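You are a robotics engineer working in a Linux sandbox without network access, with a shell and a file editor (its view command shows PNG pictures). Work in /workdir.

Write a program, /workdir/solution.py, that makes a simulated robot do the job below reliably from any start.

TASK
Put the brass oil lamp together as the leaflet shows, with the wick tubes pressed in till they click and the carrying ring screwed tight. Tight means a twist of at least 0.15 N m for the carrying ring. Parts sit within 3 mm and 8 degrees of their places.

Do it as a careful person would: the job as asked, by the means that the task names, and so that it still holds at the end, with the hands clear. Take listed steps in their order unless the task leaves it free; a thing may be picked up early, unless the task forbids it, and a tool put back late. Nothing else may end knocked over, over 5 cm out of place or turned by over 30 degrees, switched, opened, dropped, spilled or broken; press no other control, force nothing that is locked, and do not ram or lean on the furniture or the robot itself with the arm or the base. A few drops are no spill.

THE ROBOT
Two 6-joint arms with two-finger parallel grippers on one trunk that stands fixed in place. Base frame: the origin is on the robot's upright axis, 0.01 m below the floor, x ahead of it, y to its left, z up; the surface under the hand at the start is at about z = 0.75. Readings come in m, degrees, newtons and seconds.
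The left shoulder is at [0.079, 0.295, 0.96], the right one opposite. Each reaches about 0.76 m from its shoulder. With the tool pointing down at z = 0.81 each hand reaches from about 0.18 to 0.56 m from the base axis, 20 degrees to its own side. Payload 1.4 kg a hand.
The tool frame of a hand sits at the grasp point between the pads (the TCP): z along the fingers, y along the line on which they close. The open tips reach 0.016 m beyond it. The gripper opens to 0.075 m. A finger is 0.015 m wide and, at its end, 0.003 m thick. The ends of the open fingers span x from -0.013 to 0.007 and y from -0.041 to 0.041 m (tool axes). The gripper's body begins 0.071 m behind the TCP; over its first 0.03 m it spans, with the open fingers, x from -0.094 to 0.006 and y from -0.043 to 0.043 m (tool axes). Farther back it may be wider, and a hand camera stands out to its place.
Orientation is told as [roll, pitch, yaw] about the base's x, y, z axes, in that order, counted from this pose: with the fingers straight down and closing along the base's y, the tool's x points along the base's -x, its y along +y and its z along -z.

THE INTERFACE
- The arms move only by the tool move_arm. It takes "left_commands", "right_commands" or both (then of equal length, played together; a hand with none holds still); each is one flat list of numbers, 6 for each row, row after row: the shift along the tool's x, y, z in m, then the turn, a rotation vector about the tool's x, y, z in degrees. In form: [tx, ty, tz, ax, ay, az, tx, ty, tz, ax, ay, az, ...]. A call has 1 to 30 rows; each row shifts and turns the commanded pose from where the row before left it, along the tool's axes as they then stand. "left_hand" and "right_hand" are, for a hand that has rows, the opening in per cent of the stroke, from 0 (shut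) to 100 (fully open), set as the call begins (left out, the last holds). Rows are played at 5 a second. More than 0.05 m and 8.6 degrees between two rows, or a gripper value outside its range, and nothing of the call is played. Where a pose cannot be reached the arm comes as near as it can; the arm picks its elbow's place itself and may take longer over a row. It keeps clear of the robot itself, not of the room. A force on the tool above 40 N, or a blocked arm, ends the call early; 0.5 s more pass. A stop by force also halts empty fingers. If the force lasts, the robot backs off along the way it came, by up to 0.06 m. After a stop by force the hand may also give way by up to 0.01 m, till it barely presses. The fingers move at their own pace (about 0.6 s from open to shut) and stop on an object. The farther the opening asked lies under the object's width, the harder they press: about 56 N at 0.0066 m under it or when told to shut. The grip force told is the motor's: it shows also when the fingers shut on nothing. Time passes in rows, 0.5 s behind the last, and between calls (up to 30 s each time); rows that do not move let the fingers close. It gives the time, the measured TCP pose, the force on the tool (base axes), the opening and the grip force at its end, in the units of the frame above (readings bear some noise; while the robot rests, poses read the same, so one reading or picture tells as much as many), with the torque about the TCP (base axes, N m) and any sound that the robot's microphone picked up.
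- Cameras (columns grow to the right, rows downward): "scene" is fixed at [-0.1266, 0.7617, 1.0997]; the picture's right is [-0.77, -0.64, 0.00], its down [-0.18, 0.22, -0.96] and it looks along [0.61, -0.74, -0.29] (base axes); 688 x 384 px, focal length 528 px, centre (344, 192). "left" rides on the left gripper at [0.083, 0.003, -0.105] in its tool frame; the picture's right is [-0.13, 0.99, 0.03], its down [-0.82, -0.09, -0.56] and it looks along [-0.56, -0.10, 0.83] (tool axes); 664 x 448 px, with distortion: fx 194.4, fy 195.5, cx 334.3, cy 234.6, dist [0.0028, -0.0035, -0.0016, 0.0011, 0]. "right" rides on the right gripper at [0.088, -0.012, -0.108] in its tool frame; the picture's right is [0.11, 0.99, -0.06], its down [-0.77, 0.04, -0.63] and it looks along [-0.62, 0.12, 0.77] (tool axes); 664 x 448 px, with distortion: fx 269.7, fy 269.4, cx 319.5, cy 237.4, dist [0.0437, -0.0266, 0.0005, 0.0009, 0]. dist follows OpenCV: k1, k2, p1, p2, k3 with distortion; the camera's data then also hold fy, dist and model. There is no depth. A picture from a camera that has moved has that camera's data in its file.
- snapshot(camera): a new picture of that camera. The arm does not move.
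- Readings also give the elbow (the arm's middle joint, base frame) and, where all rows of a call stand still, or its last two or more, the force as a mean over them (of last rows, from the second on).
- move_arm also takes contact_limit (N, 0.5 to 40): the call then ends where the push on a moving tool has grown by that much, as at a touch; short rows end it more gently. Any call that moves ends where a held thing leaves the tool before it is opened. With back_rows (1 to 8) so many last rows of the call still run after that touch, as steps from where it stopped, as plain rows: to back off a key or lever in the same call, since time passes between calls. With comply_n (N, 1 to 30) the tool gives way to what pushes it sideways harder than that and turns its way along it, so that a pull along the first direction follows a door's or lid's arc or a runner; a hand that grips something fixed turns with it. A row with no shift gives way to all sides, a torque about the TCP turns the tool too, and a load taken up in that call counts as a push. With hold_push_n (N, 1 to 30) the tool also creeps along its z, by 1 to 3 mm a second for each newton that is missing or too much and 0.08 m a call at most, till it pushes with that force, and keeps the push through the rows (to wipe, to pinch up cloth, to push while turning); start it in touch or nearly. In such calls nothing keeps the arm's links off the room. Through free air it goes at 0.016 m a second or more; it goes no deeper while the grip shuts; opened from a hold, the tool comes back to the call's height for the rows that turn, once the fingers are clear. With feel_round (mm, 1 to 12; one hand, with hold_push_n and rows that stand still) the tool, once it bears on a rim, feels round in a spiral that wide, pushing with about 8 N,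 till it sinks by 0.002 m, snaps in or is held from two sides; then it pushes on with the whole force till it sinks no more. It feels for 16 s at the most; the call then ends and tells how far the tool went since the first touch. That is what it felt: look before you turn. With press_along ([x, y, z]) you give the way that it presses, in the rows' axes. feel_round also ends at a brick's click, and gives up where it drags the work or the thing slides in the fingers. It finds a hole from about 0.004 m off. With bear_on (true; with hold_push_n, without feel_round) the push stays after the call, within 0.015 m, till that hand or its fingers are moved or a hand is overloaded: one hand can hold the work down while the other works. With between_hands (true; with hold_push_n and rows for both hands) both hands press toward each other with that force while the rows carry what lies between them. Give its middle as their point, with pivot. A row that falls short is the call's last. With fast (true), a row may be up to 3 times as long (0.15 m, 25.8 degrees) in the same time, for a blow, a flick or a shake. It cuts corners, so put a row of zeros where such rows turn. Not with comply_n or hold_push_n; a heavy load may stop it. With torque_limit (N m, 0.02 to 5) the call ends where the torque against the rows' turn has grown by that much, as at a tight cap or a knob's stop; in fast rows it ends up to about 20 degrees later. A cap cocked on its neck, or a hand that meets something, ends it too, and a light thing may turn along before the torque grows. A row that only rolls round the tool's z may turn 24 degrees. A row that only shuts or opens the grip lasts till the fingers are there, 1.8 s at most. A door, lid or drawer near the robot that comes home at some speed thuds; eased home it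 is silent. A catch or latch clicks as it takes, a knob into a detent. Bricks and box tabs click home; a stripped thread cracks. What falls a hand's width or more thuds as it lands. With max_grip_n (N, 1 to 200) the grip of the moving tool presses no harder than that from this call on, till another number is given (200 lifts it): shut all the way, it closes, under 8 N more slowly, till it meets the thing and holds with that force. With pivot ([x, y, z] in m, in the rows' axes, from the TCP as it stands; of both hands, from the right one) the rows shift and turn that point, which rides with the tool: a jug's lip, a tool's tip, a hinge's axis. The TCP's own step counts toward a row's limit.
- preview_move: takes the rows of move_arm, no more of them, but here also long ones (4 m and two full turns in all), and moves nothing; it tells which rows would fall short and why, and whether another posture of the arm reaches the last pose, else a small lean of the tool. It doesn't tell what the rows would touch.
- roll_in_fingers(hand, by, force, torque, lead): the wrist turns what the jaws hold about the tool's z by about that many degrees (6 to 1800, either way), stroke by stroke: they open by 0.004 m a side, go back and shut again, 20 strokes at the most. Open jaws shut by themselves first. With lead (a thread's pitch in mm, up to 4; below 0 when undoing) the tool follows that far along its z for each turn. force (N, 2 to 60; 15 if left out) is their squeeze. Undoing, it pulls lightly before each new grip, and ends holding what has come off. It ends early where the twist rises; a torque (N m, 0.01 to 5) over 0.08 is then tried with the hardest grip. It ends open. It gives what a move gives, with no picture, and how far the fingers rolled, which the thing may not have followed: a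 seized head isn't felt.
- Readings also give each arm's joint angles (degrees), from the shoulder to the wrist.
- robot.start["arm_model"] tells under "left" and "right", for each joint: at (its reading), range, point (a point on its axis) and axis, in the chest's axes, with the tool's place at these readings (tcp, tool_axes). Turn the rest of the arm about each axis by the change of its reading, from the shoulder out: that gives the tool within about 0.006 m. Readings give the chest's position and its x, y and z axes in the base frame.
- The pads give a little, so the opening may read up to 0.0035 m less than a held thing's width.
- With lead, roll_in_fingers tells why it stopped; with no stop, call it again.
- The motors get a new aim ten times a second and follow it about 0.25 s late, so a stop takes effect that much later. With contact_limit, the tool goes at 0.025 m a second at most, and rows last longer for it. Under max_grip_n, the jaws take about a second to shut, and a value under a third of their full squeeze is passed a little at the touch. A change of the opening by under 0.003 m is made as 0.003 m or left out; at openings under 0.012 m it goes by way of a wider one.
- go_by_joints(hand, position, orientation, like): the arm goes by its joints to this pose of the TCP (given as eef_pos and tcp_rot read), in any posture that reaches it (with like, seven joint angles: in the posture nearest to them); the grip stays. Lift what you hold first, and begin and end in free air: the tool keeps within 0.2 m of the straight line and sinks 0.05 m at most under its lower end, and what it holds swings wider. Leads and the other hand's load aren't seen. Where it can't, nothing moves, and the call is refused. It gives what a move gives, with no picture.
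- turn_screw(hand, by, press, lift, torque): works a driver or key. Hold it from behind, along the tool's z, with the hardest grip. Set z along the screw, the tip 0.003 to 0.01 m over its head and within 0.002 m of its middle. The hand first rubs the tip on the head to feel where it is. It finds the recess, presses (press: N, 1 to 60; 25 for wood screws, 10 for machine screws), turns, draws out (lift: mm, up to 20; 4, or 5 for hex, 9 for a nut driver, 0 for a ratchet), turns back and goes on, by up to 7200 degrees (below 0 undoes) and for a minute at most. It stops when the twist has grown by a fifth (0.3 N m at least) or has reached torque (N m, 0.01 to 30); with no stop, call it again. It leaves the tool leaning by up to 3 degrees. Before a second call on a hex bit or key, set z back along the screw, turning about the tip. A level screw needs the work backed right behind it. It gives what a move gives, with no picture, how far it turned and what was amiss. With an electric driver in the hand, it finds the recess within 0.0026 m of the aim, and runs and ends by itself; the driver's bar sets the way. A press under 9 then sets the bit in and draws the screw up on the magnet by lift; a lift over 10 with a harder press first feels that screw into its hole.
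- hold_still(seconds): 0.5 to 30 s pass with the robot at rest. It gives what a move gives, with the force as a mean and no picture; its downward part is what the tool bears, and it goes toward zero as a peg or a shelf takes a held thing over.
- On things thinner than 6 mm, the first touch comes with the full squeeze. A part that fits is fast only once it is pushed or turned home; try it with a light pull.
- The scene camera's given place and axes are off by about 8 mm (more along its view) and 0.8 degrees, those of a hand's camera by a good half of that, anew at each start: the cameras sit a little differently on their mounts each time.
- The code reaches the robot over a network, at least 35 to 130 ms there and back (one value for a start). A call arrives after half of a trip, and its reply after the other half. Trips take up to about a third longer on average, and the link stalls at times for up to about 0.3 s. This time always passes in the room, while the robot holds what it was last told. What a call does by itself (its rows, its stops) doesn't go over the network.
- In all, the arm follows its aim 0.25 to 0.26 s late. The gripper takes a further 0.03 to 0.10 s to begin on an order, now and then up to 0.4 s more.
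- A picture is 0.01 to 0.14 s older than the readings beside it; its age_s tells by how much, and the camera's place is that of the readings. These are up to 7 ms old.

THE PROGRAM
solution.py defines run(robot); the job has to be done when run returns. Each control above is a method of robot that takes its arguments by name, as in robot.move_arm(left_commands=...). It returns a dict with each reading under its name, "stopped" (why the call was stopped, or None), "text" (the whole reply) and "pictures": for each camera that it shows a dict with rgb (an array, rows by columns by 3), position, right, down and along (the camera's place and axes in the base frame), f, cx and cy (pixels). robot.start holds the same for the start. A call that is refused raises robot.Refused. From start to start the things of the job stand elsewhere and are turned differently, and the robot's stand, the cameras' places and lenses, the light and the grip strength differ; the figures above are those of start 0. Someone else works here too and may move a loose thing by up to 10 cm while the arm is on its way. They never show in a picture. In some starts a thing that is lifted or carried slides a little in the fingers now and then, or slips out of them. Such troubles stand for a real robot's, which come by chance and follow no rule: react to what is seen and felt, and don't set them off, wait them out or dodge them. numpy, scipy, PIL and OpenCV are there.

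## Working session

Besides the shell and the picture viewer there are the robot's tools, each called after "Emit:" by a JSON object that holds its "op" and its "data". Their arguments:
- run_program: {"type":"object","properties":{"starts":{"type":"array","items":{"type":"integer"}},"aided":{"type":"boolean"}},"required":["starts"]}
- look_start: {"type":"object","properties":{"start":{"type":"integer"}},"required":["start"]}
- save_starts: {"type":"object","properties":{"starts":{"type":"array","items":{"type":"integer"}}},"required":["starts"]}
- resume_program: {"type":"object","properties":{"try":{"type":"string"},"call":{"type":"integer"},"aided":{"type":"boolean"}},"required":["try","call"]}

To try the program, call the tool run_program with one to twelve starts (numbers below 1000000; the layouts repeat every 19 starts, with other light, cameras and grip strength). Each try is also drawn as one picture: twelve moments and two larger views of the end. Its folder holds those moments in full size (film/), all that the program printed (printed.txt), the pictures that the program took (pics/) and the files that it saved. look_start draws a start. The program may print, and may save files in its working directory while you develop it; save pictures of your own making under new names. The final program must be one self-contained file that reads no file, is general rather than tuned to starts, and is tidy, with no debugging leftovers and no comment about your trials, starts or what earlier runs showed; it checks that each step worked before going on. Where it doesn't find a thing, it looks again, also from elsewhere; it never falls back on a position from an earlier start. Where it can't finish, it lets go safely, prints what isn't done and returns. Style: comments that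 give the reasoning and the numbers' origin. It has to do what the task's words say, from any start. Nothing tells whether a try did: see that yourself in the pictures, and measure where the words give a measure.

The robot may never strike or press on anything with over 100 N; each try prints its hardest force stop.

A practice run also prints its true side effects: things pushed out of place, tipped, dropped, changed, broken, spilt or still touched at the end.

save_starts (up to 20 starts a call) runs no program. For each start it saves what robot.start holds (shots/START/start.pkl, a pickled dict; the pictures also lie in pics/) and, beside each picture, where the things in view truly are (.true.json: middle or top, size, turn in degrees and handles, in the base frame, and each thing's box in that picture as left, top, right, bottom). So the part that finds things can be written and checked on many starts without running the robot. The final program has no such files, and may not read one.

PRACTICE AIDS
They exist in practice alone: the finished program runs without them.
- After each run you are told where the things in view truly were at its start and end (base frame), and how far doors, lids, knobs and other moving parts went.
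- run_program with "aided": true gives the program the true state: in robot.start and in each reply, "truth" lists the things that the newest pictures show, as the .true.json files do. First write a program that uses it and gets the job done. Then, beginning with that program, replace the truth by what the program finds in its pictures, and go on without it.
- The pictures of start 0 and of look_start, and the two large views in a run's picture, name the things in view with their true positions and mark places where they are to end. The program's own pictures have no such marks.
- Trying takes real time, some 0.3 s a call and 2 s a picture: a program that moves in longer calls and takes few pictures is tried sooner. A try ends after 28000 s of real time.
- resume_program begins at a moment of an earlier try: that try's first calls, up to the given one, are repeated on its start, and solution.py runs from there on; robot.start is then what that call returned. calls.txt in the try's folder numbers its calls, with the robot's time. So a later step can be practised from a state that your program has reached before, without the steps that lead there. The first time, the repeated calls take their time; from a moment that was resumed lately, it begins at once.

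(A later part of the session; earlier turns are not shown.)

```bash
cd /workdir; cat src/65_grips.py src/70_handling.py
```

```text
# ------------------------------------------------------------------- grips

ROUND, SIDES, FLAT, ENDS = X + Y, X, Y, Z   # the axes of a part along which fingers can close

# A place to hold a part by: its middle and width (mm), the kind of faces, how far beyond the TCP it
# is to lie (mm), the best lean of the fingers from the part's axis, the squeeze (N), a cost, and
# how far toward the fingers' slanted edge it is to lie (mm).
Hold = namedtuple("Hold", "spot width faces depth lean squeeze cost aside", defaults=[0, 0])
HOLDS = {
    "foot": [Hold((0, 0, 105), 7.7, ROUND, 0, 66, 56)],
    "baluster": [Hold((0, 0, 43), 27, ROUND, 8, 60, 30), Hold((0, 0, 43), 26, ROUND, 13, 60, 30, 3),
                 Hold((0, 0, 19), 34, ROUND, 10, 60, 30, 2)],
    "dish": [Hold((0, 0, 15), 20.8, ROUND, 11, 48, 30), Hold((0, 0, 17), 20.8, ROUND, 13, 48, 30, 3)],
    "ball": [Hold((0, 0, 11), 27.8, ROUND, 10, 44, 25), Hold((0, 0, 14), 27.8, ROUND, 14, 44, 25, 3),
             Hold((0, 0, 16.5), 26, ROUND, 15, 44, 25, 9)],
    "font": [Hold((0, 0, 22), 56, ROUND, 8, 35, 40)],
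    "tube": [Hold((0, 0, 15.5), 15.5, ROUND, 12, 76, 30), Hold((0, 0, 16), 32, ENDS, 12, 90, 15, 6)],
    "cap": [Hold((0, 0, 9), 15, ROUND, 12, 25, 15), Hold((0, 0, 11), 15, ROUND, 14, 25, 15, 3)],
    "lid": [Hold((0, 0, 17), 17.6, ROUND, 11, 30, 25), Hold((0, 0, 19), 17.6, ROUND, 13, 30, 25, 3),
            Hold((0, 0, 1.5), 47, ROUND, 10, 30, 40, 8)],
    "arm": [Hold((0, 0, 35), 19.6, ROUND, 9, 30, 40), Hold((0, 0, 40), 19.6, ROUND, 14, 20, 40, 2.5),
            Hold((ARM_END, 0, 10), 14, FLAT, 11, 45, 56, 8), Hold((-ARM_END, 0, 10), 14, FLAT, 11, 45, 56, 8)],
    "ring": [Hold((0, 0, 35), 6.4, FLAT, 4, 20, 25, 0, 6), Hold((0, 0, 9), 18, ROUND, 12, 65, 30, 5),
             Hold((0, 0, 35), 37.4, SIDES, 14, 45, 30, 8)],
    "shield": [Hold((0, 0, 50), 2.2, FLAT, 2, 25, 25, 0, 4), Hold((0, 0, 15), 18, SIDES, 13.5, 76, 40, 4, 5),
               Hold((0, 0, 45), 49.4, SIDES, 14, -40, 40, 4.9, -4)],
}

# Where a part is to go: its possible poses with their costs, and how far above them it is when it
# begins to go in. mouth is the height on the part of what goes in first, rod that of the rod's top.
# arm, if given, is the one that is to turn it there.
Site = namedtuple("Site", "goals costs rise mouth rod arm", defaults=[0.0, 0.0, None])
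# One way to do it: the tool's pose in the part's frame, and the number of the goal.
Grip = namedtuple("Grip", "arm hold tool goal cost")

LET_GO = 0.011   # how much the fingers open to let a part go


def opening_for(hold):
    return float(np.clip((hold.width + 16) * MM, 0.028, STROKE))


def grips_on(thing, hold, fine=False):
    """Poses of the tool in a part's frame, and what speaks against each."""
    along = azimuth(thing.T[:3, 0 if abs(thing.T[2, 2]) > 0.9 else 2])
    rolls = [0, -30, 30, -90, 90] + [-12, 12, -22, 22, -38, 38, -55, 55] * fine
    toward, lean, roll = grid(along + compass(24 + 24 * fine), rad(np.arange(-32, 81, 4 - 2.5 * fine)), rad(rolls)).T
    tools = inv(thing.T) @ hand_pose(thing.at(*hold.spot), toward, lean, roll) @ pose(MM * (X * hold.aside - Z * hold.depth))
    askew = np.arccos(np.clip(norm(tools[:, :3, 1] * hold.faces, axis=1), 0, 1))
    lean = np.arctan2(-tools[:, 2, 0], -tools[:, 2, 2])
    costs = hold.cost + askew / 0.08 + np.minimum(3, ((lean - rad(hold.lean)) / 0.35) ** 2)
    return tools[askew < 0.62], costs[askew < 0.62]


def squeezed(thing, hold, tool):
    """A part's pose in the hand, once the fingers have centred it and turned its faces to theirs."""
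    T = inv(tool)
    spot = apply(T, np.multiply(hold.spot, MM * thing.scale))
    return shifted(turned(T, swing(T[:3, :3] @ unit(tool[:3, 1] * hold.faces), Y), spot), -spot[1] * Y)


def comfort(space, tools, costs, opening, before, after, count):
    """Adds to costs that of bringing the tool to each pose from the like one in before, and on toward
    that in after; inf where it cannot be. Only so many of the most promising are looked at."""
    arm, total = space.arm, np.full(len(tools), np.inf)
    T = np.stack([tools, (3 * tools + before) / 4, before, after], 1)
    q = arm.inverse(T[:, :3]) - arm.errors[0]
    aloft = apply(tools, np.vstack([PALM.lumps[0], CAMERA.lumps[1]]))[..., 2].min(1) > space.floor
    rough = np.where(aloft & (arm.leeway(q).min(1) > -0.15), costs + strain(arm, q).max(1), np.inf)
    order = np.argsort(rough)[:min(count, np.isfinite(rough).sum())]
    for some in np.array_split(order, len(order) // 30 + 1):
        q = arm.joints_for(T[some], 3)
        within = arm.leeway(q[:, :3]).min(1) > 0.03
        some, q = some[within], np.where(np.isnan(q), q[:, :1], q)[within]
        chancy = 2 * (arm.leeway(q[:, :3]).min(1) < 0.07)   # a grip never turns out quite as planned
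        gaps = space.clearance(q, opening, 0.008)
        tight = ((0.008 - gaps) / 0.018).sum(1) + np.where(gaps.min(1) < 0.5 * MM, np.inf, 0)
        total[some] = costs[some] + tight + chancy + strain(arm, q[:, :3]).max(1) + 0.5 * np.cos(q[:, 0, 4]) ** 2
    return total


def picking(space, thing, hold, tools, costs):
    tools = thing.T @ tools
    for tool in space.arm.tried:   # if a part is still where a grip was tried, another may do better
        costs = costs + 1.5 * (norm(tools - tool, axis=(1, 2)) < 0.5) * (norm((tools - tool)[:, :3, 3], axis=1) < 0.012)
    before = tools @ pose(-0.04 * Z)
    on_lamp = thing.kind in SMALL and thing.lowest > space.floor + 0.05   # in its dish, it cannot go straight up
    after = before if on_lamp else shifted(tools, 0.04 * Z)
    return comfort(space, tools, costs, opening_for(hold), before, after, 400 + len(tools) // 10)


def headroom(in_hand):
    """How far the rod can come through a held part before it nears the palm."""
    return PALM.first_hit(in_hand[:3, 3], apply(in_hand, [Z]), 0.007)[0]


def placing(space, site, width, in_hand):
    """The cost of bringing a held part to each goal of a site."""
    drop = max(0, site.rod - headroom(in_hand))
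    tools = site.goals @ inv(in_hand)
    costs = site.costs + (drop / 0.02) ** 2 + np.zeros(len(tools))
    if site.rise:   # the hand's own camera should see the part go in, and its body not stand in the other's way
        eyes, mouths = apply(tools, space.arm.mount[:3, 3]), apply(site.goals, Z * site.mouth)
        sight = mouths + Z * site.rise + np.linspace(0.15, 0.9, 15)[:, None, None] * (eyes - mouths)
        between = (tools[:, :3, 2] * heading(azimuth(mouths - space.arm.rig.other(space.arm).root))).sum(1)
        costs += 2.5 * (space.distance(sight, 0.01).min(0) < 0.006) + (np.maximum(0, between - 0.3) / 0.3) ** 2
    above, tools = shifted(tools, Z * (site.rise + 0.022)), shifted(tools, Z * drop)
    return comfort(space, tools, costs, width + LET_GO, above, tools @ pose(-0.04 * Z), 80)


def best_grip(thing, site, here, there, fine):
    """The cheapest grip for one arm, given its room at the part's place and at the site; or None."""
    best = Grip(None, None, None, None, np.inf)
    makeshift = site.rise == 0 or thing.kind == "ring" and not site.arm   # whether holds that cost 5 and more will do
    for hold in HOLDS[thing.kind]:
        if hold.cost < best.cost and (hold.cost < 5 or makeshift):
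            tools, costs = grips_on(thing, hold, fine)
            if site.arm:   # at this lean the wrist stands over the ring, and can turn it
                costs[np.abs(tools[:, 2, 0] + np.sin(rad(hold.lean))) > 0.1] = np.inf
            costs = picking(here, thing, hold, tools, costs)
            tried = set()
            for k in itertools.takewhile(lambda k: costs[k] < best.cost and len(tried) < 80, np.argsort(costs)):
                in_hand = squeezed(thing, hold, tools[k])
                way = tuple(np.round(in_hand[:3, [0, 2] if thing.kind in FOLD else 2].ravel() * 16))
                if way not in tried:
                    tried.add(way)
                    total = costs[k] + placing(there, site, hold.width * MM, in_hand)
                    if total.min() < best.cost:
                        best = Grip(here.arm, hold, tools[k], np.argmin(total), total.min())
    return best if best.arm else None
# ---------------------------------------------------------------- handling

class Handling(Stock):
    """Takes parts up and sets them down."""

    def space_at(self, arm, thing, **changes):
        """An arm's room for taking a part."""
        space = self.space(arm, other=PARK, **changes)
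        space.floor = min(thing.lowest, self.table.z + 0.003)
        return space

    def plan(self, thing, site, fine=False):
        grips = [best_grip(thing, site, self.space_at(arm, thing), self.space(arm, [thing], other=PARK), fine)
                 for arm in ([site.arm] if site.arm else self.arms)
                 if norm(thing.middle[:2] - arm.root[:2]) < 0.74 + thing.shape.radius]
        grip = min(filter(None, grips), key=lambda grip: grip.cost, default=None)
        log('plan', thing.kind, thing.middle.round(3), round(deg(np.arccos(.99999 * thing.T[2, 2]))), grip and (grip.arm.name, round(float(grip.cost), 2), grip.hold.spot, round(deg(np.arctan2(-grip.tool[2, 0], -grip.tool[2, 2]))), site.goals[grip.goal][:3, 3].round(3), round(deg(np.arccos(.99999 * site.goals[grip.goal][2, 2])))))
        return grip

    def within_reach(self, thing, bearable, **changes):
        """Whether a hand could take a part at a bearable cost if the table were changed so."""
        return any(picking(self.space_at(arm, thing, **changes), thing, hold, *grips_on(thing, hold)).min(initial=99) < bearable
                   for hold in HOLDS[thing.kind] if hold.cost < bearable for arm in self.arms)

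    def reach(self, arm, tool, opening=None):
        self.travel(arm, arm.joints_for(tool), opening)

    def in_dish(self, thing):
        return thing.kind == "cap" and thing.lowest > self.table.z + 0.001 and any(
            part.kind == "dish" and norm((part.middle - thing.middle)[:2]) < 0.05 for part in self.parts)

    def refit(self, thing, views):
        """Corrects a loose part's pose. If the last view does not bear it out, it is sought anew."""
        if self.in_dish(thing):
            return
        before = thing.middle   #dev
        lying = abs(thing.T[2, 2]) < 0.997
        play = freedom(0.003, 0.002, 0.05 if lying else 0.005, 0.08 * (lying or thing.kind in FOLD))
        outlines = fit(views, [([thing], play)], self.parts)[0][0]
        log('refit', thing.kind, ((thing.middle - before) / MM).round(1), np.round([likeness([o]) for o in outlines], 2))
        show(views, [thing])
        if likeness(outlines) < 0.25 or len(outlines[-1].support) > 15 and likeness(outlines[-1:]) < 0.15:
            self.lose(thing)
            raise Failed(f"the {thing.kind} is no longer where it was")

    def examine(self, thing):
        views = self.close_ups(thing.middle, viewing_distance(thing.shape.radius), 2, thing)
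        if thing.kind == "tube":
            twin, others = end_for_end(thing), [part for part in self.parts if part is not thing]
            if any(best is twin for _, best in rated([copy.copy(thing), twin], views, others, 0.05)[:1]):
                log('FLIPPED')
                thing.T = twin.T
        self.refit(thing, views)
        return views

    def arrive(self, arm, tool, depth):
        """Brings the open fingers round something, to within a millimetre or two."""
        aside = apply(inv(tool), arm.tool[:3, 3])
        if norm(aside[1]) > 0.003:   # in line first, lest a finger land on it
            arm.glide(tool @ pose(aside * (1, 0, 1)))
        for bearable in (2.2, 2.6, 3, 4):
            arm.glide(tool)
            if norm(arm.tool[:3, 3] - tool[:3, 3]) > 0.012:
                break
            arm.trim(Z * depth, apply(tool, Z * depth), 1.3 * MM, 1.3 * MM, 4)
            miss = apply(arm.tool, Z * depth) - apply(tool, Z * depth)
            log('  arrived', (miss / MM).round(1), (aside / MM).round(1))
            if norm(miss) < bearable * MM:
                return
            arm.glide(tool @ pose(-0.025 * Z))
        raise Failed("the fingers do not get to their place")

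    def take(self, thing, grip, views):
        arm, hold = grip.arm, grip.hold
        arm.tried += (thing.T @ grip.tool,)
        self.park(self.rig.other(arm))
        self.reach(arm, thing.T @ grip.tool @ pose(-0.04 * Z), opening_for(hold))
        view = self.look(arm)
        if self.part("foot") in self.doubted:
            raise Failed("the foot is not where it was")
        self.refit(thing, views + [view])
        try:
            self.arrive(arm, thing.T @ grip.tool, hold.depth * MM)
        except Failed:   # a fingertip has met something that is not on the map
            self.table.bar(apply(thing.T @ grip.tool, 0.016 * Z + np.outer((-1, 1), (arm.opening / 2 + 0.002) * Y)))
            raise
        arm.close(hold.squeeze)
        log('  closed', arm.opening, (step_between(thing.T @ grip.tool, arm.tool) / MM).round(1))
        if abs(arm.opening / MM - hold.width * thing.scale) > min(4, 0.7 * hold.width):
            if thing.kind != "foot":
                self.lose(thing)
            raise Failed(f"the fingers missed the {thing.kind}")
        thing.in_hand, thing.home, arm.held = squeezed(thing, hold, inv(thing.T) @ arm.tool), thing.T, thing
        if thing.kind == "shield" and thing.T[2, 2] > 0.95:
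            self.draw_out(arm, thing)
        if thing.kind != "foot":
            self.lift(arm, thing.home[2, 3] + 0.04 - thing.T[2, 3])
        thing.lifted = arm.q

    def draw_out(self, arm, shield):
        """Draws a shield just out of its rack. The rack is light and may bind on the tang, which
        then does not show; it is put down again, and the fingers ease off for a moment."""
        start = arm.tool
        for _ in range(4):
            arm.glide(shifted(start, 0.02 * Z))
            tang = brassiness(self.look(arm), [shield.at(0, 0, z) for z in range(-2, 4)])
            log('  tang', tang)
            if tang > 0.35:
                return
            arm.glide(start)
            arm.follow([arm.q], 2, opening=0.012)
            arm.close(arm.squeeze)
            start = arm.tool
            shield.in_hand = inv(start) @ shield.home
        raise Failed("the shield sticks in its rack")

    def lift(self, arm, height):
        """Goes up; at the end of its reach the arm has to draw in as well, and high up to lean."""
        if arm.held and self.under_lamp(arm.held):
            return arm.glide(self.way_out(arm), 0.005)
        inward = -heading(azimuth(arm.tool[:3, 3] - arm.root))
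        goals = [nudged(arm.tool, height * np.r_[Z + share * inward, lean * np.cross(Z, inward)])
                 for share, lean in ((0, 0), (0.3, 0), (0.8, 0), (0, 3), (0, 6))]
        goal = next((goal for goal in goals if arm.line(goal) is not None), goals[0])
        arm.glide(goal)
        if arm.held:
            arm.weigh(goal)

    def under_lamp(self, thing):
        """Whether a part has fallen to where the lamp's dish or spouts overhang it."""
        return any(part.kind in ("dish", "font") and thing.middle[2] < part.middle[2] - 0.01
                   and 0.02 < norm((thing.middle - part.middle)[:2]) < part.shape.radius + thing.shape.radius
                   for part in self.lamp)

    def way_out(self, arm):
        """The end of the straight move on which the hand has most room, and its part catches least on the lamp."""
        space, outline = self.space(arm), picked(arm.held.surface, 100)

        def room(step):
            path = arm.line(shifted(arm.tool, step), 0.005)
            points = outline + np.linspace(0.1, 1, 12)[:, None, None] * step
            depths = np.max([part.body.depth(apply(inv(part.T), points)).max(1) for part in self.lamp], 0)
            return -np.inf if path is None else space.clearance(path, None, 0.006).mean() - 3 * depths.clip(-0.002).mean()
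        ways = [np.cos(rise) * heading(toward) + np.sin(rise) * Z for toward, rise in grid(compass(16), rad([12, 25, 40, 65]))]
        return shifted(arm.tool, max(0.06 * np.array([Z] + ways), key=room))

    def release(self, arm, back=0.04):
        arm.held = None
        arm.follow([arm.q], 1, opening=arm.opening + LET_GO)
        goals = [arm.tool @ pose(-back * Z) @ spin(Y, lean) for lean in (0, -0.1, 0.1, -0.25, 0.25)]
        arm.glide(next((goal for goal in goals if arm.line(goal) is not None), goals[0]), rest=0)

    def room(self, without):
        """For each cell of the table, how far it is from anything that stands there, or from the edge."""
        free = (self.table.heights == 0) & (self.table.margin > 0)
        for part in self.parts:
            if part not in without:
                free[self.table.cell(part.surface)] = False
        return ndimage.distance_transform_edt(free) * self.table.CELL

    def handy(self, thing, site=None):
        """Poses on free table from which an arm can well take a part on to its site: at a middling
        distance, and turned to the arm as it will be there; or else lying with its top away from it."""
        # A shield cannot stand on the table. A lid that is let go at 60 degrees falls upright.
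        rests = rad({"shield": [94], "lid": [0, 60, 135]}.get(thing.kind, RESTS[thing.kind]))
        T = spin(X, rests * np.sign(thing.T[2, 1] + 0.1)) @ pose(-thing.shape.middle)
        if thing.kind not in FOLD:
            T = T @ spin(Z, np.sign(thing.T[2, 1] + 0.1) * np.pi / 2 - azimuth(thing.T[2]))
        T[:, 2, 3] += self.table.z - apply(T, thing.shape.corners)[..., 2].min(1)
        spots = grid(np.arange(0.25, 0.6, 0.025), np.arange(-0.55, 0.56, 0.025), [0], compass(24))
        goals = (pose(spots[:, :3]) @ spin(Z, spots[:, 3]) @ T[:, None]).reshape(-1, 4, 4)
        outline = apply(goals, picked(thinned(thing.shape.surface, 0.012), 40))
        lane = cKDTree(self.lane[:, :2]).query(self.table.spots)[0].reshape(self.table.heights.shape)
        room = np.minimum(self.room([thing]), lane - 0.09)[self.table.cell(outline)].min(1)
        goals, room = goals[room > 0.015], room[room > 0.015]
        spots, lying, costs = apply(goals, thing.shape.middle), goals[:, 2, 2] < 0.9, []
        for arm in self.arms:
            line, askew, unfit = (spots - arm.root)[:, :2], 0, False
            if site and thing.kind in FOLD:
                goal = site.goals[np.argmin(site.costs)]
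                wanted = azimuth(goal[:3, 0]) - azimuth(goal[:3, 3] - arm.root)
                askew = wrap(azimuth(goals[:, :3, 0]) - azimuth(line) - wanted, 2 * np.pi / FOLD[thing.kind])
                # A shield that is taken lying goes in with the fingers nearly level, and square to its face.
                unfit = site.arm not in (None, arm) or thing.kind == "shield" and abs(np.cos(wanted)) > 0.7
            askew = np.where(lying, wrap(azimuth(goals[:, :3, 2]) - azimuth(line)), askew)
            costs.append(((norm(line, axis=1) - np.where(lying, 0.33, 0.42)) / 0.07) ** 2 + (askew / 0.8) ** 2 + 20 * unfit)
        crowded = (np.maximum(0, 0.05 - room) / 0.02) ** 2 + (np.maximum(0, 0.33 - spots[:, 0]) / 0.05) ** 2
        way = norm(spots - thing.middle, axis=1)
        return Site(goals, np.min(costs, 0) + crowded + way / 0.25 + 2 * (way < 0.04) + 5 * (T[0, 2, 2] - goals[:, 2, 2]), 0)

    def halfway(self, thing, site):
        """The handy poses; those are cheapest that lie near the first from which a plan leads on to the site."""
        goals, costs = self.handy(thing, site)[:2]
        marks, untried, now = apply(goals, thing.shape.middle + np.outer((0, 0.06), Z)), costs.copy(), thing.T
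        for _ in range(20):
            best = np.argmin(untried)
            apart = norm(marks - marks[best], axis=2).max(1)
            try:
                thing.T = goals[best]
                grip = self.plan(thing, site)
            finally:
                thing.T = now
            if grip and grip.cost < 12:
                return Site(goals, costs + np.minimum(apart / 0.025, 6), 0)
            untried[apart < 0.05] = np.inf
        return Site(goals, costs, 0)

    def set_down(self, arm, goal):
        thing = arm.held
        above = shifted(goal, 0.02 * Z) @ inv(thing.in_hand)
        self.reach(arm, above)
        arm.weigh(above)
        arm.glide(shifted(above, -0.0215 * Z), 0.006)
        thing.T = shifted(goal, (thing.middle - apply(goal, thing.shape.middle)) * (1, 1, 0))
        self.release(arm)

    def slide(self, arm, goal):
        """The foot weighs more than a hand may bear, so it stays on the table. Friction leaves it
        short of the hand's aim; the second stroke aims as much beyond the goal."""
        foot = arm.held
        tool = goal @ inv(foot.in_hand)
        arm.glide(tool, 0.006)
        log('  slid', (step_between(goal, foot.T) / MM).round(), arm.force)
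        arm.glide(shifted(tool, (tool - arm.tool)[:3, 3] * (1, 1, 0)), 0.006)
        log('  slid', (step_between(goal, foot.T) / MM).round(), arm.force)
        foot.T = shifted(goal, (arm.tool - tool)[:3, 3] * (1, 1, 0))
        self.release(arm)

    def move(self, thing, site, views):
        """Puts a part elsewhere on the table."""
        grip = self.plan(thing, site) or self.plan(thing, site, fine=True)
        if not grip:
            self.unblock(thing)
            raise Failed(f"there is no way to get hold of the {thing.kind}")
        self.take(thing, grip, views)
        (self.slide if thing.kind == "foot" else self.set_down)(grip.arm, site.goals[grip.goal])

    def put_aside(self, thing):
        self.uncover(thing)
        views = self.examine(thing)
        self.move(thing, self.handy(thing), views)

    def put_back(self, arm):
        """Sets a held part down where it was taken; if that is awkward or has been tried, on free table."""
        thing = arm.held
        goals, costs = self.handy(thing)[:2]
        if thing.home is not None:
            homes, thing.home = thing.home @ spin(Z, compass(FOLD.get(thing.kind, 24))), None
            goals, costs = np.vstack([homes, goals]), np.r_[np.zeros(len(homes)), costs + 8]
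        site = Site(goals, costs + np.random.rand(len(goals)), 0)
        costs = placing(self.space(arm, [thing], other=PARK), site, arm.opening, thing.in_hand)
        log('put back', np.argmin(costs), costs.min())
        self.set_down(arm, goals[np.argmin(costs)])

    def uncover(self, thing):
        """Moves any larger part under which a part has rolled, lest it be lifted along."""
        above = thing.surface + np.arange(0.005, 0.04, 0.002)[:, None, None] * Z
        for other in [] if self.in_dish(thing) else self.loose():
            if other.kind in ("dish", "font", "arm") and other.shape.radius > thing.shape.radius:
                if cKDTree(other.surface).query(above, distance_upper_bound=MM)[0].min() < MM:
                    log('UNCOVER', thing.kind, other.kind)
                    self.put_aside(other)

    def unblock(self, thing):
        """Moves a neighbour that bars the way to a part; else pushes the part itself, and seeks it anew."""
        others = [part for part in self.loose() if part is not thing and part.kind != "foot"]
        others.sort(key=lambda part: norm(part.middle - thing.middle))
        for other in [] if self.within_reach(thing, 15) else others[:4]:
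            if self.within_reach(thing, 15, without=[other]) and self.within_reach(other, 7):
                return self.put_aside(other)
        if thing.kind != "foot":
            with contextlib.suppress(Failed):
                self.nudge(thing)
            self.lose(thing)

    def nudge(self, thing):
        """Pushes a part some way toward free table with the closed fingertips."""
        way, tips = 0.035, 0.014 * Z
        toward, lean, push = grid(compass(16), rad([0, 20, 40]), compass(16) + np.random.rand()).T
        surface, push = thing.surface, heading(push)
        middle = surface[np.argmin(norm(surface - thing.middle, axis=1))] if thing.kind == "arm" else thing.middle
        middle = np.r_[middle[:2], max(middle[2] - 0.002, self.table.z + 0.005)]
        behind = (middle - surface) @ push.T * (np.abs((surface - middle) @ cross(push, Z).T) < 0.012)
        tools = hand_pose(middle - push * (behind.max(0)[:, None] + 0.012), toward, lean) @ pose(-tips)
        room = self.room([thing])[self.table.cell(picked(surface, 40) + way * push[:, None])]
        costs = 3 * norm(middle + way * push - (0.4, 0, middle[2]), axis=1) - 20 * np.minimum(room, 0.03).mean(1)
        ends, totals = shifted(tools, (way + 0.008) * push), []
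        above, away = shifted(tools, 0.04 * Z), shifted(ends, 0.04 * Z - 0.01 * push)
        for arm in self.arms:
            total = comfort(self.space(arm, other=PARK), tools, 10 * costs, 0.002, above, above, 400)
            totals.append(comfort(self.space(arm, [thing], other=PARK), ends, total, 0.002, tools, away, 200))
        k, n = np.unravel_index(np.argmin(totals), np.shape(totals))
        log('nudge', np.min(totals), push[n], deg(lean[n]))
        if np.isfinite(totals[k][n]):
            self.park(self.arms[1 - k])
            self.reach(self.arms[k], above[n], 0.002)
            for tool in (tools[n], ends[n], away[n]):
                self.arms[k].glide(tool, 0.006)

    def fetch(self, kind, site):
        """Takes up a part of this kind with a grip that suits the site, if need be after laying it
        better. Returns the arm that holds it."""
        things = [part for part in self.loose() if part.kind == kind]
        if not things:
            raise Failed(f"no {kind} is to be found")
        grips = [self.plan(thing, site) for thing in things] if len(things) > 1 else [None]
        thing = things[np.argmin([grip.cost if grip else np.inf for grip in grips])]
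        self.uncover(thing)
        for bearable in (7, 12, np.inf, np.inf):
            views = self.examine(thing)
            racked = kind == "shield" and thing.T[2, 2] > 0.95   # it could only be laid worse
            grip = self.plan(thing, site) or racked and self.plan(thing, site, fine=True)
            better = None if grip and (grip.cost < bearable or racked) else self.halfway(thing, site)
            if grip and not (better and self.plan(thing, better)):
                self.take(thing, grip, views)
                return grip.arm
            self.move(thing, better, views)
        raise Failed(f"there is no way to bring the {kind} to its place")
```

```bash
cd /workdir; cat src/75_job.py src/27_parts.py
```

```text
# --------------------------------------------------------------------- job

STEPS = ["foot", "baluster", "dish", "ball", "font"] + ["tube"] * 4 + ["cap"] * 4 + ["lid", "arm", "ring"] + ["shield"] * 2


class Job(Mounting):
    """Goes through the leaflet's steps, checks each, and mends what goes wrong."""

    def left(self):
        return list((Counter(STEPS) - Counter(part.kind for part in self.lamp)).elements())

    def due(self):
        return next(iter(self.left()), None)

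    def choose_spot(self):
        """The lamp is built where one hand can stand over it to turn the ring, and the other
        still reaches it well. The lane leads from the foot's place to there."""
        foot = self.part("foot")
        self.main = main = self.arms[int(self.part("foot" if "ring" in self.missing() else "ring").middle[1] < 0)]
        spots = grid(np.arange(0.34, 0.5, 0.01), np.arange(-0.3, 0.301, 0.01), [foot.T[2, 3]])
        lanes = np.linspace(foot.T[:3, 3], spots, 12)
        room = self.room(self.parts)[self.table.cell(lanes)]
        tools = hand_pose(spots + Z * 0.25 * self.scale, azimuth(spots - main.root) + rad([[-90], [0], [90]]), rad(20))
        q = main.joints_for(tools, 3)
        costs = np.where(main.leeway(q) > 0.04, 0.5 * strain(main, q), 99 * norm(spots - main.root, axis=1)).max(0)
        costs += ((norm((spots - self.rig.other(main).root)[:, :2], axis=1) - 0.46) / 0.08) ** 2
        costs += (np.maximum(0, 0.13 - room[-1]) / 0.04) ** 2 + (np.maximum(0, 0.39 - spots[:, 0]) / 0.04) ** 2
        costs += np.maximum(0, 0.078 - room[3:]).sum(0) / 0.0002
        costs += 0.7 * sum(self.gap(part, lanes).min(0) < 0.085 for part in self.parts if part is not foot)
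        self.lane = lanes[:, np.argmin(costs)]
        log('spot', self.lane[-1], costs.min(), [float(norm((self.lane[-1] - a.root)[:2]).round(3)) for a in self.arms])

    @staticmethod
    def gap(part, places):
        return cKDTree(part.surface[:, :2]).query(places[..., :2])[0]

    def make_room(self):
        """Moves the parts that lie in the dish, in the lane, or where the lamp will bar the way to them.
        The shields are better left in their rack, since they cannot stand elsewhere."""
        spot = self.lane[-1]
        font = pose(spot + 0.113 * Z) @ spin(Z, azimuth(spot - self.main.root) + np.pi / 4)
        lamp = [Thing("foot", pose(spot), self.scale), Thing("font", font, self.scale)]
        for thing in sorted(self.loose(), key=lambda part: (not self.in_dish(part), part.middle[0])):
            if thing.kind != "foot" and (self.in_dish(thing) or self.gap(thing, self.lane[1:]).min() < 0.085
                                         or thing.kind != "shield" and not self.within_reach(thing, 7, extra=lamp)):
                self.put_aside(thing)

    def set_foot(self):
        self.choose_spot()
        self.make_room()
        foot = self.part("foot")
        if norm(self.lane[-1] - self.lane[0]) > 0.015:
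            views = self.examine(foot)
            self.move(foot, Site(pose(self.lane[-1]) @ spin(Z, compass(24)), 0, 0), views)
        views = self.close_ups(foot.middle, 0.27, 4, foot, 70)
        fit(views, [([foot], freedom(0.004, 0.002, 0.005, 0, 0.01))], self.parts, 0.006)
        log('foot', foot.T[:3, 3], foot.T[:3, 2], foot.scale, self.scale)
        if foot in self.doubted or norm(foot.T[:3, 3] - self.lane[-1]) > 0.025:
            raise Failed("the foot is not on its spot")
        self.lamp.append(foot)
        self.lane[:] = foot.T[:3, 3]

    def mount(self, kind):
        site = self.site(kind)
        arm = self.fetch(kind, site)
        thing = arm.held
        self.rig.heard -= CLICKS
        for tries_left in (2, 1, 0):
            costs = placing(self.space(arm, [thing], other=PARK), self.site(kind), arm.opening, thing.in_hand)
            if np.isinf(costs.min()):
                raise Failed(f"the {kind} cannot be put in as it is held")
            try:
                self.insert(arm, np.argmin(costs))
                break
            except Failed as trouble:
                print(f"setback: {trouble}")
                log('RETRY', trouble)
                self.back_off(arm)
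                if not (arm.held and tries_left):
                    raise Failed(f"the {kind} is not put in") from trouble
                self.park(self.rig.other(arm))
                self.inspect()
        if not site.arm:
            self.release(arm)
            if self.seated([self.look(arm) for arm in self.arms], thing) > 0.3:
                self.unconfirmed.remove(thing)
            else:   # it, or what bears it, may have turned as the fingers let go
                self.inspect()

    def fasten(self, part):
        if part.kind == "tube":
            self.press(part)
        else:
            self.screw(part)

    def seated(self, views, part):
        """How well views show a part in its seat: about 0.6 if it is there, and 0.1 if the seat is empty."""
        twin, others = copy.copy(part), [other for other in self.parts if other is not part]
        outlines = fit(views, [([twin], freedom(0.001, 0.001, 0.01, 0.01))], others, 0.002)[0][0]
        log('   seated', part.kind, round(likeness(outlines), 2), round(presence(views, part, self.parts), 2), (step_between(part.T, twin.T) / MM).round(1)[[0, 1, 2, 5]])
        return likeness(outlines) + 0.25 * presence(views, part, self.parts)

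    def confirm(self, part, views):
        """A part of the lamp that does not show in its seat, not even from near by, counts as lost."""
        dump((views, self.lamp, self.parts), 'cf_%s' % part.kind)
        if self.seated(views, part) < 0.3:
            views = self.close_ups(part.middle, 0.02 + viewing_distance(part.shape.radius), 3, part, 85)
            if self.seated(views, part) < 0.3:
                self.lamp.remove(part)
                self.unfastened = None if self.unfastened is part else self.unfastened
                self.lose(part)
                raise Failed(f"the {part.kind} is not in its seat")
        self.unconfirmed.discard(part)

    def inspect(self):
        """Measures the lamp from all sides and checks the parts that could be out of their seats. Returns the views."""
        foot = self.lamp[0]
        self.doubted = [part for part in self.doubted if part is not foot]
        views = self.close_ups(foot.at(0, 0, 130), 0.27, 4, foot, 70)
        if foot in self.doubted:
            raise Failed("the lamp is not where it was")
        fit(views, [(self.lamp, freedom(0.004, 0.001, 0.002))], self.parts, 0.006)
        self.lane[:] = foot.T[:3, 3]
        for group in filter(None, (self.mounted("font", "tube", "cap"), self.mounted("arm", "shield"), self.mounted("ring"))):
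            angles = np.linspace(-np.pi, np.pi, 91) / FOLD[group[0].kind]
            turns = turned(np.eye(4), np.outer(angles, Z), foot.middle)
            points = apply(turns, np.vstack([part.core for part in group]))
            turn = turns[np.argmax(sum(brassiness(view, points) for view in views) - 0.1 * np.abs(angles))]
            for part in group:
                part.T = turn @ part.T
            fit(views, [(group, freedom(yaw=0.05))], self.parts, 0.004)
            log('   yaw', group[0].kind, deg(azimuth(turn[:3, 0])).round(), deg(azimuth(group[0].T[:3, 0])).round(1))
        for part in list(self.lamp):
            if part.kind in ("cap", "shield") or part in self.unconfirmed or part is self.unfastened:
                self.confirm(part, views)
        return views

    def look_into_seats(self, kind, views):
        """A part that has been given up for lost may be in a seat after all."""
        goals = self.site(kind).goals
        for goal in goals[np.unique(goals[:, :3, 3].round(3), axis=0, return_index=True)[1]]:
            guess = Thing(kind, goal, self.scale)
            if self.seated(views, guess) > 0.42:
                self.parts.append(guess)
                return self.seat(guess, goal)

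    def arm_askew(self):
        """How far the shade arm is from the middle between two spouts, in degrees."""
        turn = azimuth(self.part("arm").T[:3, 0]) - azimuth(self.part("font").T[:3, 0])
        return abs(deg(wrap(turn - np.pi / 4, np.pi / 2)))

    def dropped(self, arm):
        """A part has slipped from the fingers. Over its seat, it may well have fallen into it."""
        thing, arm.held = arm.held, None
        if self.lamp and thing.kind == self.due():
            goals = self.site(thing.kind).goals
            goal = goals[np.argmin(norm(goals[:, :2, 3] - thing.T[:2, 3], axis=1))]
            if norm(goal[:2, 3] - thing.T[:2, 3]) < 0.004:
                return self.seat(thing, goal)
        self.lose(thing)

    def back_off(self, arm):
        """Takes a hand out of the work, with its part if it still has it."""
        thing, rise = arm.held, 0.025
        if thing and thing.kind != "foot":
            with contextlib.suppress(Failed):
                arm.close(arm.squeeze)
            top = self.part("foot").at(0, 0, ROD_TOP)
            threaded = norm((thing.middle - top)[:2]) < 0.02
            rise += threaded * max(0, top[2] - thing.at(0, 0, HUB_BOTTOM * (thing.kind == "arm"))[2])
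            if arm.slipped or threaded and thing.kind in STACK and arm.opening < 0.009:   # or closed on the rod
                self.dropped(arm)
        with contextlib.suppress(Failed):
            if arm.held and thing.kind != "foot":
                self.lift(arm, rise)
            elif arm.held or self.space(arm).clearance(arm.q) < 0.008:
                self.release(arm)

    def withdraw(self):
        """Empties and parks both hands."""
        for arm in sorted(self.arms, key=lambda arm: -arm.opening):
            self.back_off(arm)
            if arm.held:
                self.put_back(arm)
            self.park(arm)

    def catch_up(self):
        """Looks into what the pictures have put in doubt, and for what is missing."""
        if "thud" in self.rig.heard:
            self.rig.heard.remove("thud")
            self.doubted += self.lamp[:1]
        while self.doubted:
            part = self.doubted[0]
            self.doubted = [other for other in self.doubted if other is not part]
            if part in self.lamp:
                views = self.inspect()
                if self.due() in self.missing() and not self.unfastened:
                    self.look_into_seats(self.due(), views)
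            elif part in self.parts:
                self.examine(part)
        # What a whole search has not turned up is sought again only when the work cannot go on without it.
        if self.vain_hunts < (1 if any(part.kind == self.due() for part in self.loose()) else 3):
            self.hunt()

    def advance(self):
        """Does the next thing that is to be done. Tells whether there was one."""
        if not self.unfastened:
            self.catch_up()
        kind = self.due()
        if self.unfastened:
            self.fasten(self.unfastened)
        elif kind == "foot":
            self.set_foot()
        elif kind:
            if kind in ("dish", "font"):
                self.make_room()
            if kind in ("lid", "ring"):   # the last chances to get at what is under them
                self.inspect()
            if kind == "ring" and self.arm_askew() > 5:   # of the 8 degrees allowed, 3 are left for the measure's error
                self.lamp.remove(self.part("arm"))
                raise Failed("the shade arm is askew")
            self.mount(kind)
        else:
            self.inspect()
            return False
        if not self.unfastened: checkpoint(self, '%02d' % len(self.lamp))   #dev
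        return True

    def assemble(self):
        setbacks, troubled = Counter(), False
        while True:
            try:
                if troubled:
                    self.withdraw()
                    self.doubted += self.lamp[:1]
                    troubled = False
                    self.catch_up()
                if not self.advance():
                    return
            except (Failed, ValueError) as trouble:   # numpy raises the latter where a search comes up empty
                print(f"setback: {trouble}")
                log('SETBACK', trouble, '' if isinstance(trouble, Failed) else __import__('traceback').format_exc())
                troubled = True
                setbacks[len(self.lamp)] += 1
                checkpoint(self, 'setback%d' % setbacks.total())
                if setbacks[len(self.lamp)] > 6:
                    raise


def run(robot):
    job = Job(Rig(robot))
    try:
        job.take_stock(job.survey())
        checkpoint(job, 'stock')
        job.assemble()
        print("the lamp is put together" if job.arm_askew() < 8 else "not done: the shade arm has ended up askew")
    except (Failed, ValueError) as trouble:
        steps = [f"fastening the {job.unfastened.kind}"] if job.unfastened else []
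        print(f"given up, since {trouble}; not done: {', '.join(steps + job.left())}")
    for _ in range(3):
        with contextlib.suppress(Failed, ValueError):
            return job.withdraw()
# ------------------------------------------------------------------- parts
# Shapes in mm, measured in close-up pictures. Each stands on z = 0 as it does in the lamp.

def bore(radius, top):
    """A hole's mouth, as a plug that stands just proud so that its rim counts as an edge."""
    return lathed(radius, top - 2, radius, top + 0.03)


def piped(*stations):
    """Lumps of a bent bar in the x-z plane, from triples of x, z and radius."""
    ball = unit(np.delete(grid(*[(-1, 0, 1)] * 3), 13, 0)) * 1.04
    ends = [MM * (r * ball + (x, 0, z)) for x, z, r in np.reshape(stations, (-1, 3))]
    return [np.vstack(pair) for pair in zip(ends, ends[1:])]


def sector(*profile):
    """A sixteenth of a ring whose section is given by pairs of radius and height."""
    return MM * np.array([r * heading(side * np.pi / 16) + z * Z for r, z in np.reshape(profile, (-1, 2)) for side in (-1, 1)])


def repeated(lumps, count):
    return [apply(spin(Z, angle), lump) for angle in compass(count) for lump in lumps]


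ROD_TOP, SPOUT, SPOUT_TOP, ARM_END, ARM_END_TOP = 204.8, 61.5, 31.2, 94.2, 17.3
DISH_FLOOR = (10, 10.5, 21, 39, 46, 49, 50), (19.5, 3, 3, 7, 13.7, 13.7, 0)   # radii, and heights there
SHIELD_PLATE = [(x * side, y, z) for x, z in ((9, 17), (22.5, 30), (24.7, 35), (24.7, 55.5), (23, 58), (0.7, 71))
                for side in (-1, 1) for y in (-1.1, 1.1)]
LUMPS = {
    "foot": [lathed(68.5, 0, 69, 4, 60, 7.5), lathed(59.5, 6.6, 57.6, 12.8, 48.6, 15.2, 16.8, 21),
             lathed(16.7, 21, 14.9, 27.2), lathed(3.8, 26, 3.8, 186, 3.5, 202, 2.8, ROD_TOP)],
    "baluster": [lathed(13.8, 0, 13.7, 2.5, 9.2, 5.2), lathed(9, 5.2, 16.2, 12.4, 17.1, 15.7, 16.3, 23.3, 9, 35.3),
                 lathed(8.8, 32, 9.3, 38.6), lathed(9.2, 38.5, 12.8, 41.4, 12.8, 45), bore(4.1, 45)],
    "dish": [lathed(20.8, 0, 37, 4.4, 44.4, 7.7, 49, 13.7), lathed(10.4, 3, 10.4, 19.5), bore(4, 19.5)],
    "hollow dish": [lathed(20.8, 0, 24, 3), lathed(10.4, 3, 10.4, 19.5)]
    + repeated([sector(20.8, 0, 20.8, 3, 41, 6, 39, 8), sector(41, 6, 39, 8, 46, 13.7, 49, 13.7)], 16),
    "ball": [lathed(9.8, 0, 9.8, 21.5), lathed(9.8, 2, 13.9, 6.3, 13.9, 15.4, 10.5, 19.5), bore(4, 21.5)],
    "font": [lathed(16, 0, 24.9, 7.4, 28.1, 15.2, 28, 26.5, 21.9, 33), lathed(21.7, 31, 21.7, 37.1), bore(4, 37.1)]
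    + repeated(piped(26, 12.7, 6.3, 45, 10.2, 5.4, 59, 16.2, 5)
               + [lump + SPOUT * MM * X for lump in (lathed(6, 12.2, 9, 18.2, 9, SPOUT_TOP), bore(4.8, SPOUT_TOP))], 4),
    "lid": [lathed(23.3, 0, 23.5, 2.4, 15.1, 7.6), lathed(16, 7, 14.3, 9.7, 8.8, 11.9),
            lathed(8.8, 10, 8.8, 21.5), bore(4, 21.5)],
    "tube": [lathed(3.7, 0, 4.6, 1.6, 4.6, 11), lathed(8, 9.5, 8, 19.4), lathed(3.5, 18, 3.5, 28.2),
             lathed(2.6, 27, 2.6, 32.2)],
    "cap": [lathed(7.5, 0, 7.5, 13.9, 2.2, 23), lathed(2.2, 22.8, 3.3, 25.2, 2.5, 26.6, 0.7, 27.6)],
    "arm": [lathed(9.8, 24.3, 9.8, 42.1), bore(4, 42.1)]
    + repeated(piped(9, 30.3, 2.7, 37, 31.8, 2.7, 58, 20.8, 2.7, 72, 10.3, 2.7, 78, 8.8, 2.7, 88, 8.8, 2.7)
               + [block((ARM_END - w, ARM_END + w), (-w, w), zs) for w, zs in
                  ((7, (0, ARM_END_TOP)), (3.8, (15, ARM_END_TOP + 0.03)))], 2),
    "shield": [np.array(SHIELD_PLATE) * MM, block((-9, 9), (-5.4, 5.4), (13, 17)),
               block((-3.4, 3.4), (-3.4, 3.4), (0, 14))],
    "ring": [lathed(9.6, 0, 9.6, 3.8, 7.5, 6.8), lathed(7.5, 6.8, 8.9, 13.6, 4.8, 21.3)]
    + piped([(15.5 * np.sin(a), 34.9 - 15.5 * np.cos(a), 3.2) for a in np.linspace(0, 2 * np.pi, 17)]),
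}
BRASS_UP_TO = {"foot": 0.027, "tube": 0.027}   # in m; above are the steel rod and the wick
# In kg, from the shapes' volumes of brass. The foot has 1.8 kg, of which the hand takes up only half.
MASS = {"foot": .9, "baluster": .23, "dish": .22, "ball": .09, "font": .36, "lid": .1, "tube": .025, "cap": .018,
        "arm": .12, "shield": .05, "ring": .06}


@functools.cache
def shape_of(kind, scale):
    return Solid([lump * scale for lump in LUMPS[kind]])


class Thing:
    """One part of the lamp and where it is believed to be."""

    def __init__(self, kind, T, scale):
        self.kind, self.T, self.scale = kind, T, scale
        self.mass = MASS[kind] * scale ** 3
        # Once it is taken: its pose in the tool's frame, where it was, and the arm's posture just above that.
        self.in_hand = self.home = self.lifted = None

    @property
    def shape(self):
        return shape_of(self.kind, self.scale)

    @property
    def body(self):
        """The shape as it hides and hinders; for its outline the dish counts as filled."""
        return shape_of("hollow dish" if self.kind == "dish" else self.kind, self.scale)

    @property
    def middle(self):
        return apply(self.T, self.shape.middle)

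    def at(self, x, y, z):
        """Where a point of its shape (mm) is."""
        return apply(self.T, np.array([x, y, z]) * MM * self.scale)

    @property
    def surface(self):
        return apply(self.T, self.body.surface)

    @property
    def core(self):
        """Some points just inside its brass."""
        points = self.shape.layer(-1.5 * MM)
        return apply(self.T, picked(points[points[:, 2] < BRASS_UP_TO.get(self.kind, 1)], 160))

    @property
    def lowest(self):
        return apply(self.T, self.shape.corners)[:, 2].min()
```

```bash
cd /workdir; cat src/40_arm.py; sed -n 1,124p src/25_solids.py | grep -n "def \|class " ; cat dev/ed.py
```

```text
# ------------------------------------------------------------------ motion

class Arm(Kinematics):
    """One arm and its hand. Poses are true ones, joint angles are as read.

    A joint is a soft spring with dry friction: it slides only while its aim leads it by
    more than its lag, and sticks otherwise. So joints that are to move get that lead,
    and the others are aimed at where they stand, which leaves them still."""

    STIFFNESS = np.array([80, 80, 80, 10, 10, 10.0])                 # N m / rad
    LAG = np.array([.0075, .005, 0, .011, .0135, .0133])             # rad, unloaded
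    LAG_BY_LOAD = np.array([0, .00235, .00325, .006, .010, 0])       # rad / N m
    SAG_BY_LOAD = np.array([0, -.0007, 0, 0, -.014, 0])              # rad / N m
    # Steps finer than a stick-slip jump are made by taps of one row. A tap moves a joint
    # by TAP_GAIN of what it has beyond the lag and TAP_FLOOR.
    TAP_FLOOR = np.array([.010, .016, .012, .011, .007, .006])
    TAP_GAIN = np.array([.4, .75, 1.0, .42, .4, .4])

    tried = ()   # the poses at which the hand has been sent to take a part

    def __init__(self, name, rig):
        super().__init__(name, rig.robot.start)
        self.rig = rig
        self.slack = np.zeros(6)
        self.tap_floor = np.array([self.TAP_FLOOR] * 2)
        self.aim = self.held = self.squeeze = None
        self.read(rig.robot.start)

    def read(self, reply):
        self.q = self.read_joints(reply)
        self.opening = reply[self.name + "_opening"]
        self.force = np.array(reply[self.name + "_ft_force"])
        self.twist = reply[self.name + "_torque"][2]
        if self.held:
            self.held.T = self.tool @ self.held.in_hand

    @property
    def tool(self):
        return self.true_pose(self.q, self.slack)

    @property
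    def slipped(self):
        """Whether the held part is gone. Empty fingers read up to 1 mm, a shield 1.4 mm and more."""
        return self.held and self.opening < (0.0012 if self.held.kind == "shield" else 0.003)

    def friction(self, q):
        """The middle of each joint's sticking band (as a lead of the aim), and its half width."""
        torque, load = self.gravity(q), self.held.mass * self.load_per_kg(q) if self.held else 0
        return self.SAG_BY_LOAD * torque - load / self.STIFFNESS, self.LAG + self.LAG_BY_LOAD * np.abs(torque + load)

    def load_per_kg(self, q):
        return -9.81 * self.jacobian(q, apply(self.held.in_hand, self.held.shape.middle))[2]

    def weigh(self, goal):
        """Corrects the held part's mass by how far the joints have sagged from where they were sent."""
        sag, usual = self.load_per_kg(self.q) / self.STIFFNESS, MASS[self.held.kind] * self.held.scale ** 3
        change = sag @ (self.q - self.joints_for(goal)) / (sag @ sag + (0.003 / (0.3 * usual)) ** 2)
        self.held.mass = np.clip(self.held.mass + change, 0.7 * usual, 1.3 * usual)

    def anchor(self):
        """Rows add up and their roundings with them; this sets the aim anew, to where the arm is."""
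        aim = self.forward(self.q + self.friction(self.q)[0])
        angles = Rotation.from_matrix(aim[:3, :3] @ DOWN).as_euler("xyz", degrees=True)
        try:
            self.rig.call("go_by_joints", hand=self.name, position=aim[:3, 3].tolist(), orientation=angles.tolist())
            self.aim = aim
        except Failed:   # the old aim holds; after a stop, that is the measured pose
            self.aim = self.forward(self.q) if self.aim is None else self.aim

    def play(self, aims, opening=None, **options):
        """Aims the joints at these angles, one row each. Tells whether a torque limit cut it short."""
        if self.aim is None:
            self.anchor()
        rows = []
        for q in aims:
            start, end = self.aim, self.forward(np.clip(q, self.low + 0.005, self.high - 0.005))
            step = step_between(start, end)
            count = int(max(norm(step[:3]) / 0.049, norm(step[3:]) / rad(8.5))) + 1
            for k in range(count):
                row = inv(self.aim) @ nudged(start, step * (k + 1) / count)
                rows.append(np.r_[row[:3, 3].round(4), deg(rotvec(row[:3, :3])).round(2)])
                self.aim = self.aim @ pose(rows[-1][:3], rot(rad(rows[-1][3:])))
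        if opening is not None:
            options[self.name + "_hand"] = float(np.clip(100 * opening / STROKE, 0, 100))
        aim, self.aim = self.aim, None   # unknown, unless all rows are played
        for part in np.array_split(rows, -(-len(rows) // 30)):
            reply = self.rig.call("move_arm", **{self.name + "_commands": part.ravel().tolist()}, **options)
            if reply["stopped"] or "out of reach" in reply["text"]:
                why = reply["stopped"] or "out of reach"
                if "torque grew" in why:
                    return True
                raise Failed(f"the {self.name} arm was stopped: {why}")
        self.aim = aim
        if self.slipped:
            raise Failed(f"the {self.held.kind} has slipped from the fingers")
        return False

    def follow(self, path, rest=1, **options):
        """Takes the joints along a path, one row for each of its points."""
        path = np.vstack([self.q, path])
        moves = np.ptp(path, axis=0) > 0.003   # less than that is under the least jump
        way, aims = np.zeros(6), []
        for before, q in zip(path, path[1:]):
            way = np.where(np.abs(q - before) > 1e-5, np.sign(q - before), way) * moves
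            self.slack = np.clip(self.slack + (q - before) * moves / self.errors[3], -1, 1)
            middle, lag = self.friction(q)
            aims.append(np.where(moves, q, self.q) + middle + way * lag)
        return self.play(aims + aims[-1:] * rest, **options)

    def close(self, squeeze, opening=0.0):
        """Closes the fingers, and waits till they stand."""
        self.squeeze = squeeze
        for _ in range(5):
            before = self.opening
            self.follow([self.q], 2, opening=opening, max_grip_n=squeeze)
            if before - self.opening < MM:
                return

    def sweep(self, start, goal):
        """The path that is straight in the joints, in rows of 0.045 m and 8 degrees at most."""
        marks = [self.forward(start + (goal - start) * t) for t in np.linspace(0, 1, 5)]
        steps = np.array([step_between(a, b) for a, b in zip(marks, marks[1:])])
        count = int(4 * max(norm(steps[:, :3], axis=1).max() / 0.045, norm(steps[:, 3:], axis=1).max() / rad(8))) + 1
        shares = np.cumsum(np.r_[0.5, np.ones(count - 1), 0.5, 0.2])
        return start + np.outer(shares / shares[-1], goal - start)

    def line(self, goal, pace=0.012):
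        """The joints' path for a straight move at about pace (m a row); None if out of reach."""
        start = self.true_pose(self.q)
        step = step_between(start, goal)
        count = int(max(norm(step[:3]), 0.2 * norm(step[3:])) / pace) + 2
        path = self.joints_for(nudged(start, np.outer(1 - np.linspace(1, 0, count + 1)[1:] ** 1.4, step)))
        return path if self.leeway(path).min() > rad(1) else None

    def glide(self, goal, pace=0.012, **options):
        path = self.line(goal, pace)
        if path is None:
            raise Failed(f"a straight move is out of the {self.name} arm's reach")
        return self.follow(path, **options)

    def tap(self, steps):
        """Moves joints by a few thousandths of a radian, and learns how hard to tap them."""
        before, way = self.q, np.sign(steps)
        middle, lag = self.friction(before)
        at = (np.int32(way > 0), np.arange(6))
        wide = np.abs(steps) > 0.014
        rest = before + middle + wide * (steps + way * lag)
        extra = np.abs(steps) / self.TAP_GAIN
        self.play([before + middle, np.where(wide, rest, rest + way * (lag + self.tap_floor[at] + extra)), rest])
        moved = (self.q - before) * way
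        lesson = np.where(moved < 4e-4, np.minimum(extra, 0.004), 0.35 * (extra - moved / self.TAP_GAIN))
        self.tap_floor[at] = np.clip(self.tap_floor[at] + lesson * np.abs(way) * ~wide,
                                     self.TAP_FLOOR - 0.02, self.TAP_FLOOR + 0.03)
        self.slack = np.clip(self.slack + way * np.maximum(moved, 0) / self.errors[3], -1, 1)

    def push(self, point, force):
        """Presses with a force (N) at a point of the tool that already bears on something, and eases
        off. Each joint is led by just what its spring needs, so the push has no sideways part."""
        torque = self.jacobian(self.q + self.errors[0], point)[:3].T @ force
        middle, lag = self.friction(self.q)
        lead = torque / self.STIFFNESS + lag * np.tanh(torque / 2)
        self.play(self.q + middle + np.outer(np.r_[np.linspace(0.1, 1, 8), 1, 1, 1, np.linspace(0.8, 0, 5)], lead))

    def trim(self, point, goal, across, along=0.0015, tries=10):
        """Brings a point of the tool to a goal, within a level and an upright tolerance.

        The wrist's joints have the shortest levers and do what they can, the shoulder
        the rest. Tells whether it got there."""
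        self.tap_floor += 0.5 * (self.TAP_FLOOR - self.tap_floor)   # the lessons hold nearby only
        weight = np.array([1, 1, (across / along) ** 2])
        for attempt in range(tries + 1):
            miss = goal - apply(self.tool, point)
            if norm(miss[:2]) <= across and abs(miss[2]) <= along:
                return True
            J = self.jacobian(self.q + self.errors[0], point)[:3]
            for joints in ((0, 0, 0, 1, 1, 0), (0, 1, 0, 1, 1, 0)):
                A = J * joints
                steps = np.linalg.solve(A.T * weight @ A + 0.02 ** 2 * np.eye(6), A.T * weight @ miss)
                if weight @ (miss - J @ steps) ** 2 < (0.8 * across) ** 2:
                    break
            steps[np.abs(steps) * norm(J, axis=0) < 0.5 * min(across, along)] = 0
            if attempt == tries or not steps.any():
                return False
            self.tap(steps * min(1, 0.06 / np.abs(steps).max()))


class Rig:
    """The robot: both arms, their cameras and the microphone."""

    def __init__(self, robot):
        self.robot = robot
        self.arms = [Arm(name, self) for name in ("left", "right")]
        self.landmarks = None
        self.heard = set()

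    def call(self, control, **arguments):
        try:
            reply = getattr(self.robot, control)(**arguments)
        except self.robot.Refused as refusal:
            raise Failed(f"{control} was refused: {refusal}") from refusal
        for arm in self.arms:
            arm.read(reply)
        self.heard.update(re.findall("[a-z]+", str(reply.get("heard") or "")))
        return reply

    def other(self, arm):
        return self.arms[arm is self.arms[0]]

    def look(self, arm):
        picture = self.robot.snapshot(camera=arm.name)["pictures"][arm.name]
        view = View(picture, arm, arm.q, arm.slack, arm.opening)
        if self.landmarks:
            other = self.other(arm)
            view.hiders = hand_solids(other.tool, other.opening) + [(CAMERA, other.tool), (STAND, np.eye(4))]
            self.landmarks.locate(view)
            view.classify()
        return view
3:class Solid:
6:    def __init__(self, lumps):
23:    def depth(self, points):
27:    def first_hit(self, eye, points, skin=0.0):
39:    def edges(self, eye, spacing):
53:    def surface(self):
57:    def layer(self, gap):
63:def face_points(lump):
72:def thinned(points, spacing):
77:def picked(points, count):
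81:def lathed(*profile):
88:def block(xs, ys, zs):
109:def hand_solids(tool, opening):
113:def hand_balls(opening):
def sub(path,a,b,n=1):
    path=find(path); s=open(path).read(); assert a in s,(path,a); open(path,'w').write(s.replace(a,b) if n==0 else s.replace(a,b,n))
def find(p):
    import glob
    return glob.glob(f'/workdir/src/{p}_*.py')[0] if isinstance(p,int) else p
def between(path,a,b,new):
    path=find(path); s=open(path).read(); i=s.index(a); j=s.index(b,i+1) if b else len(s); open(path,'w').write(s[:i]+new+s[j:])
```

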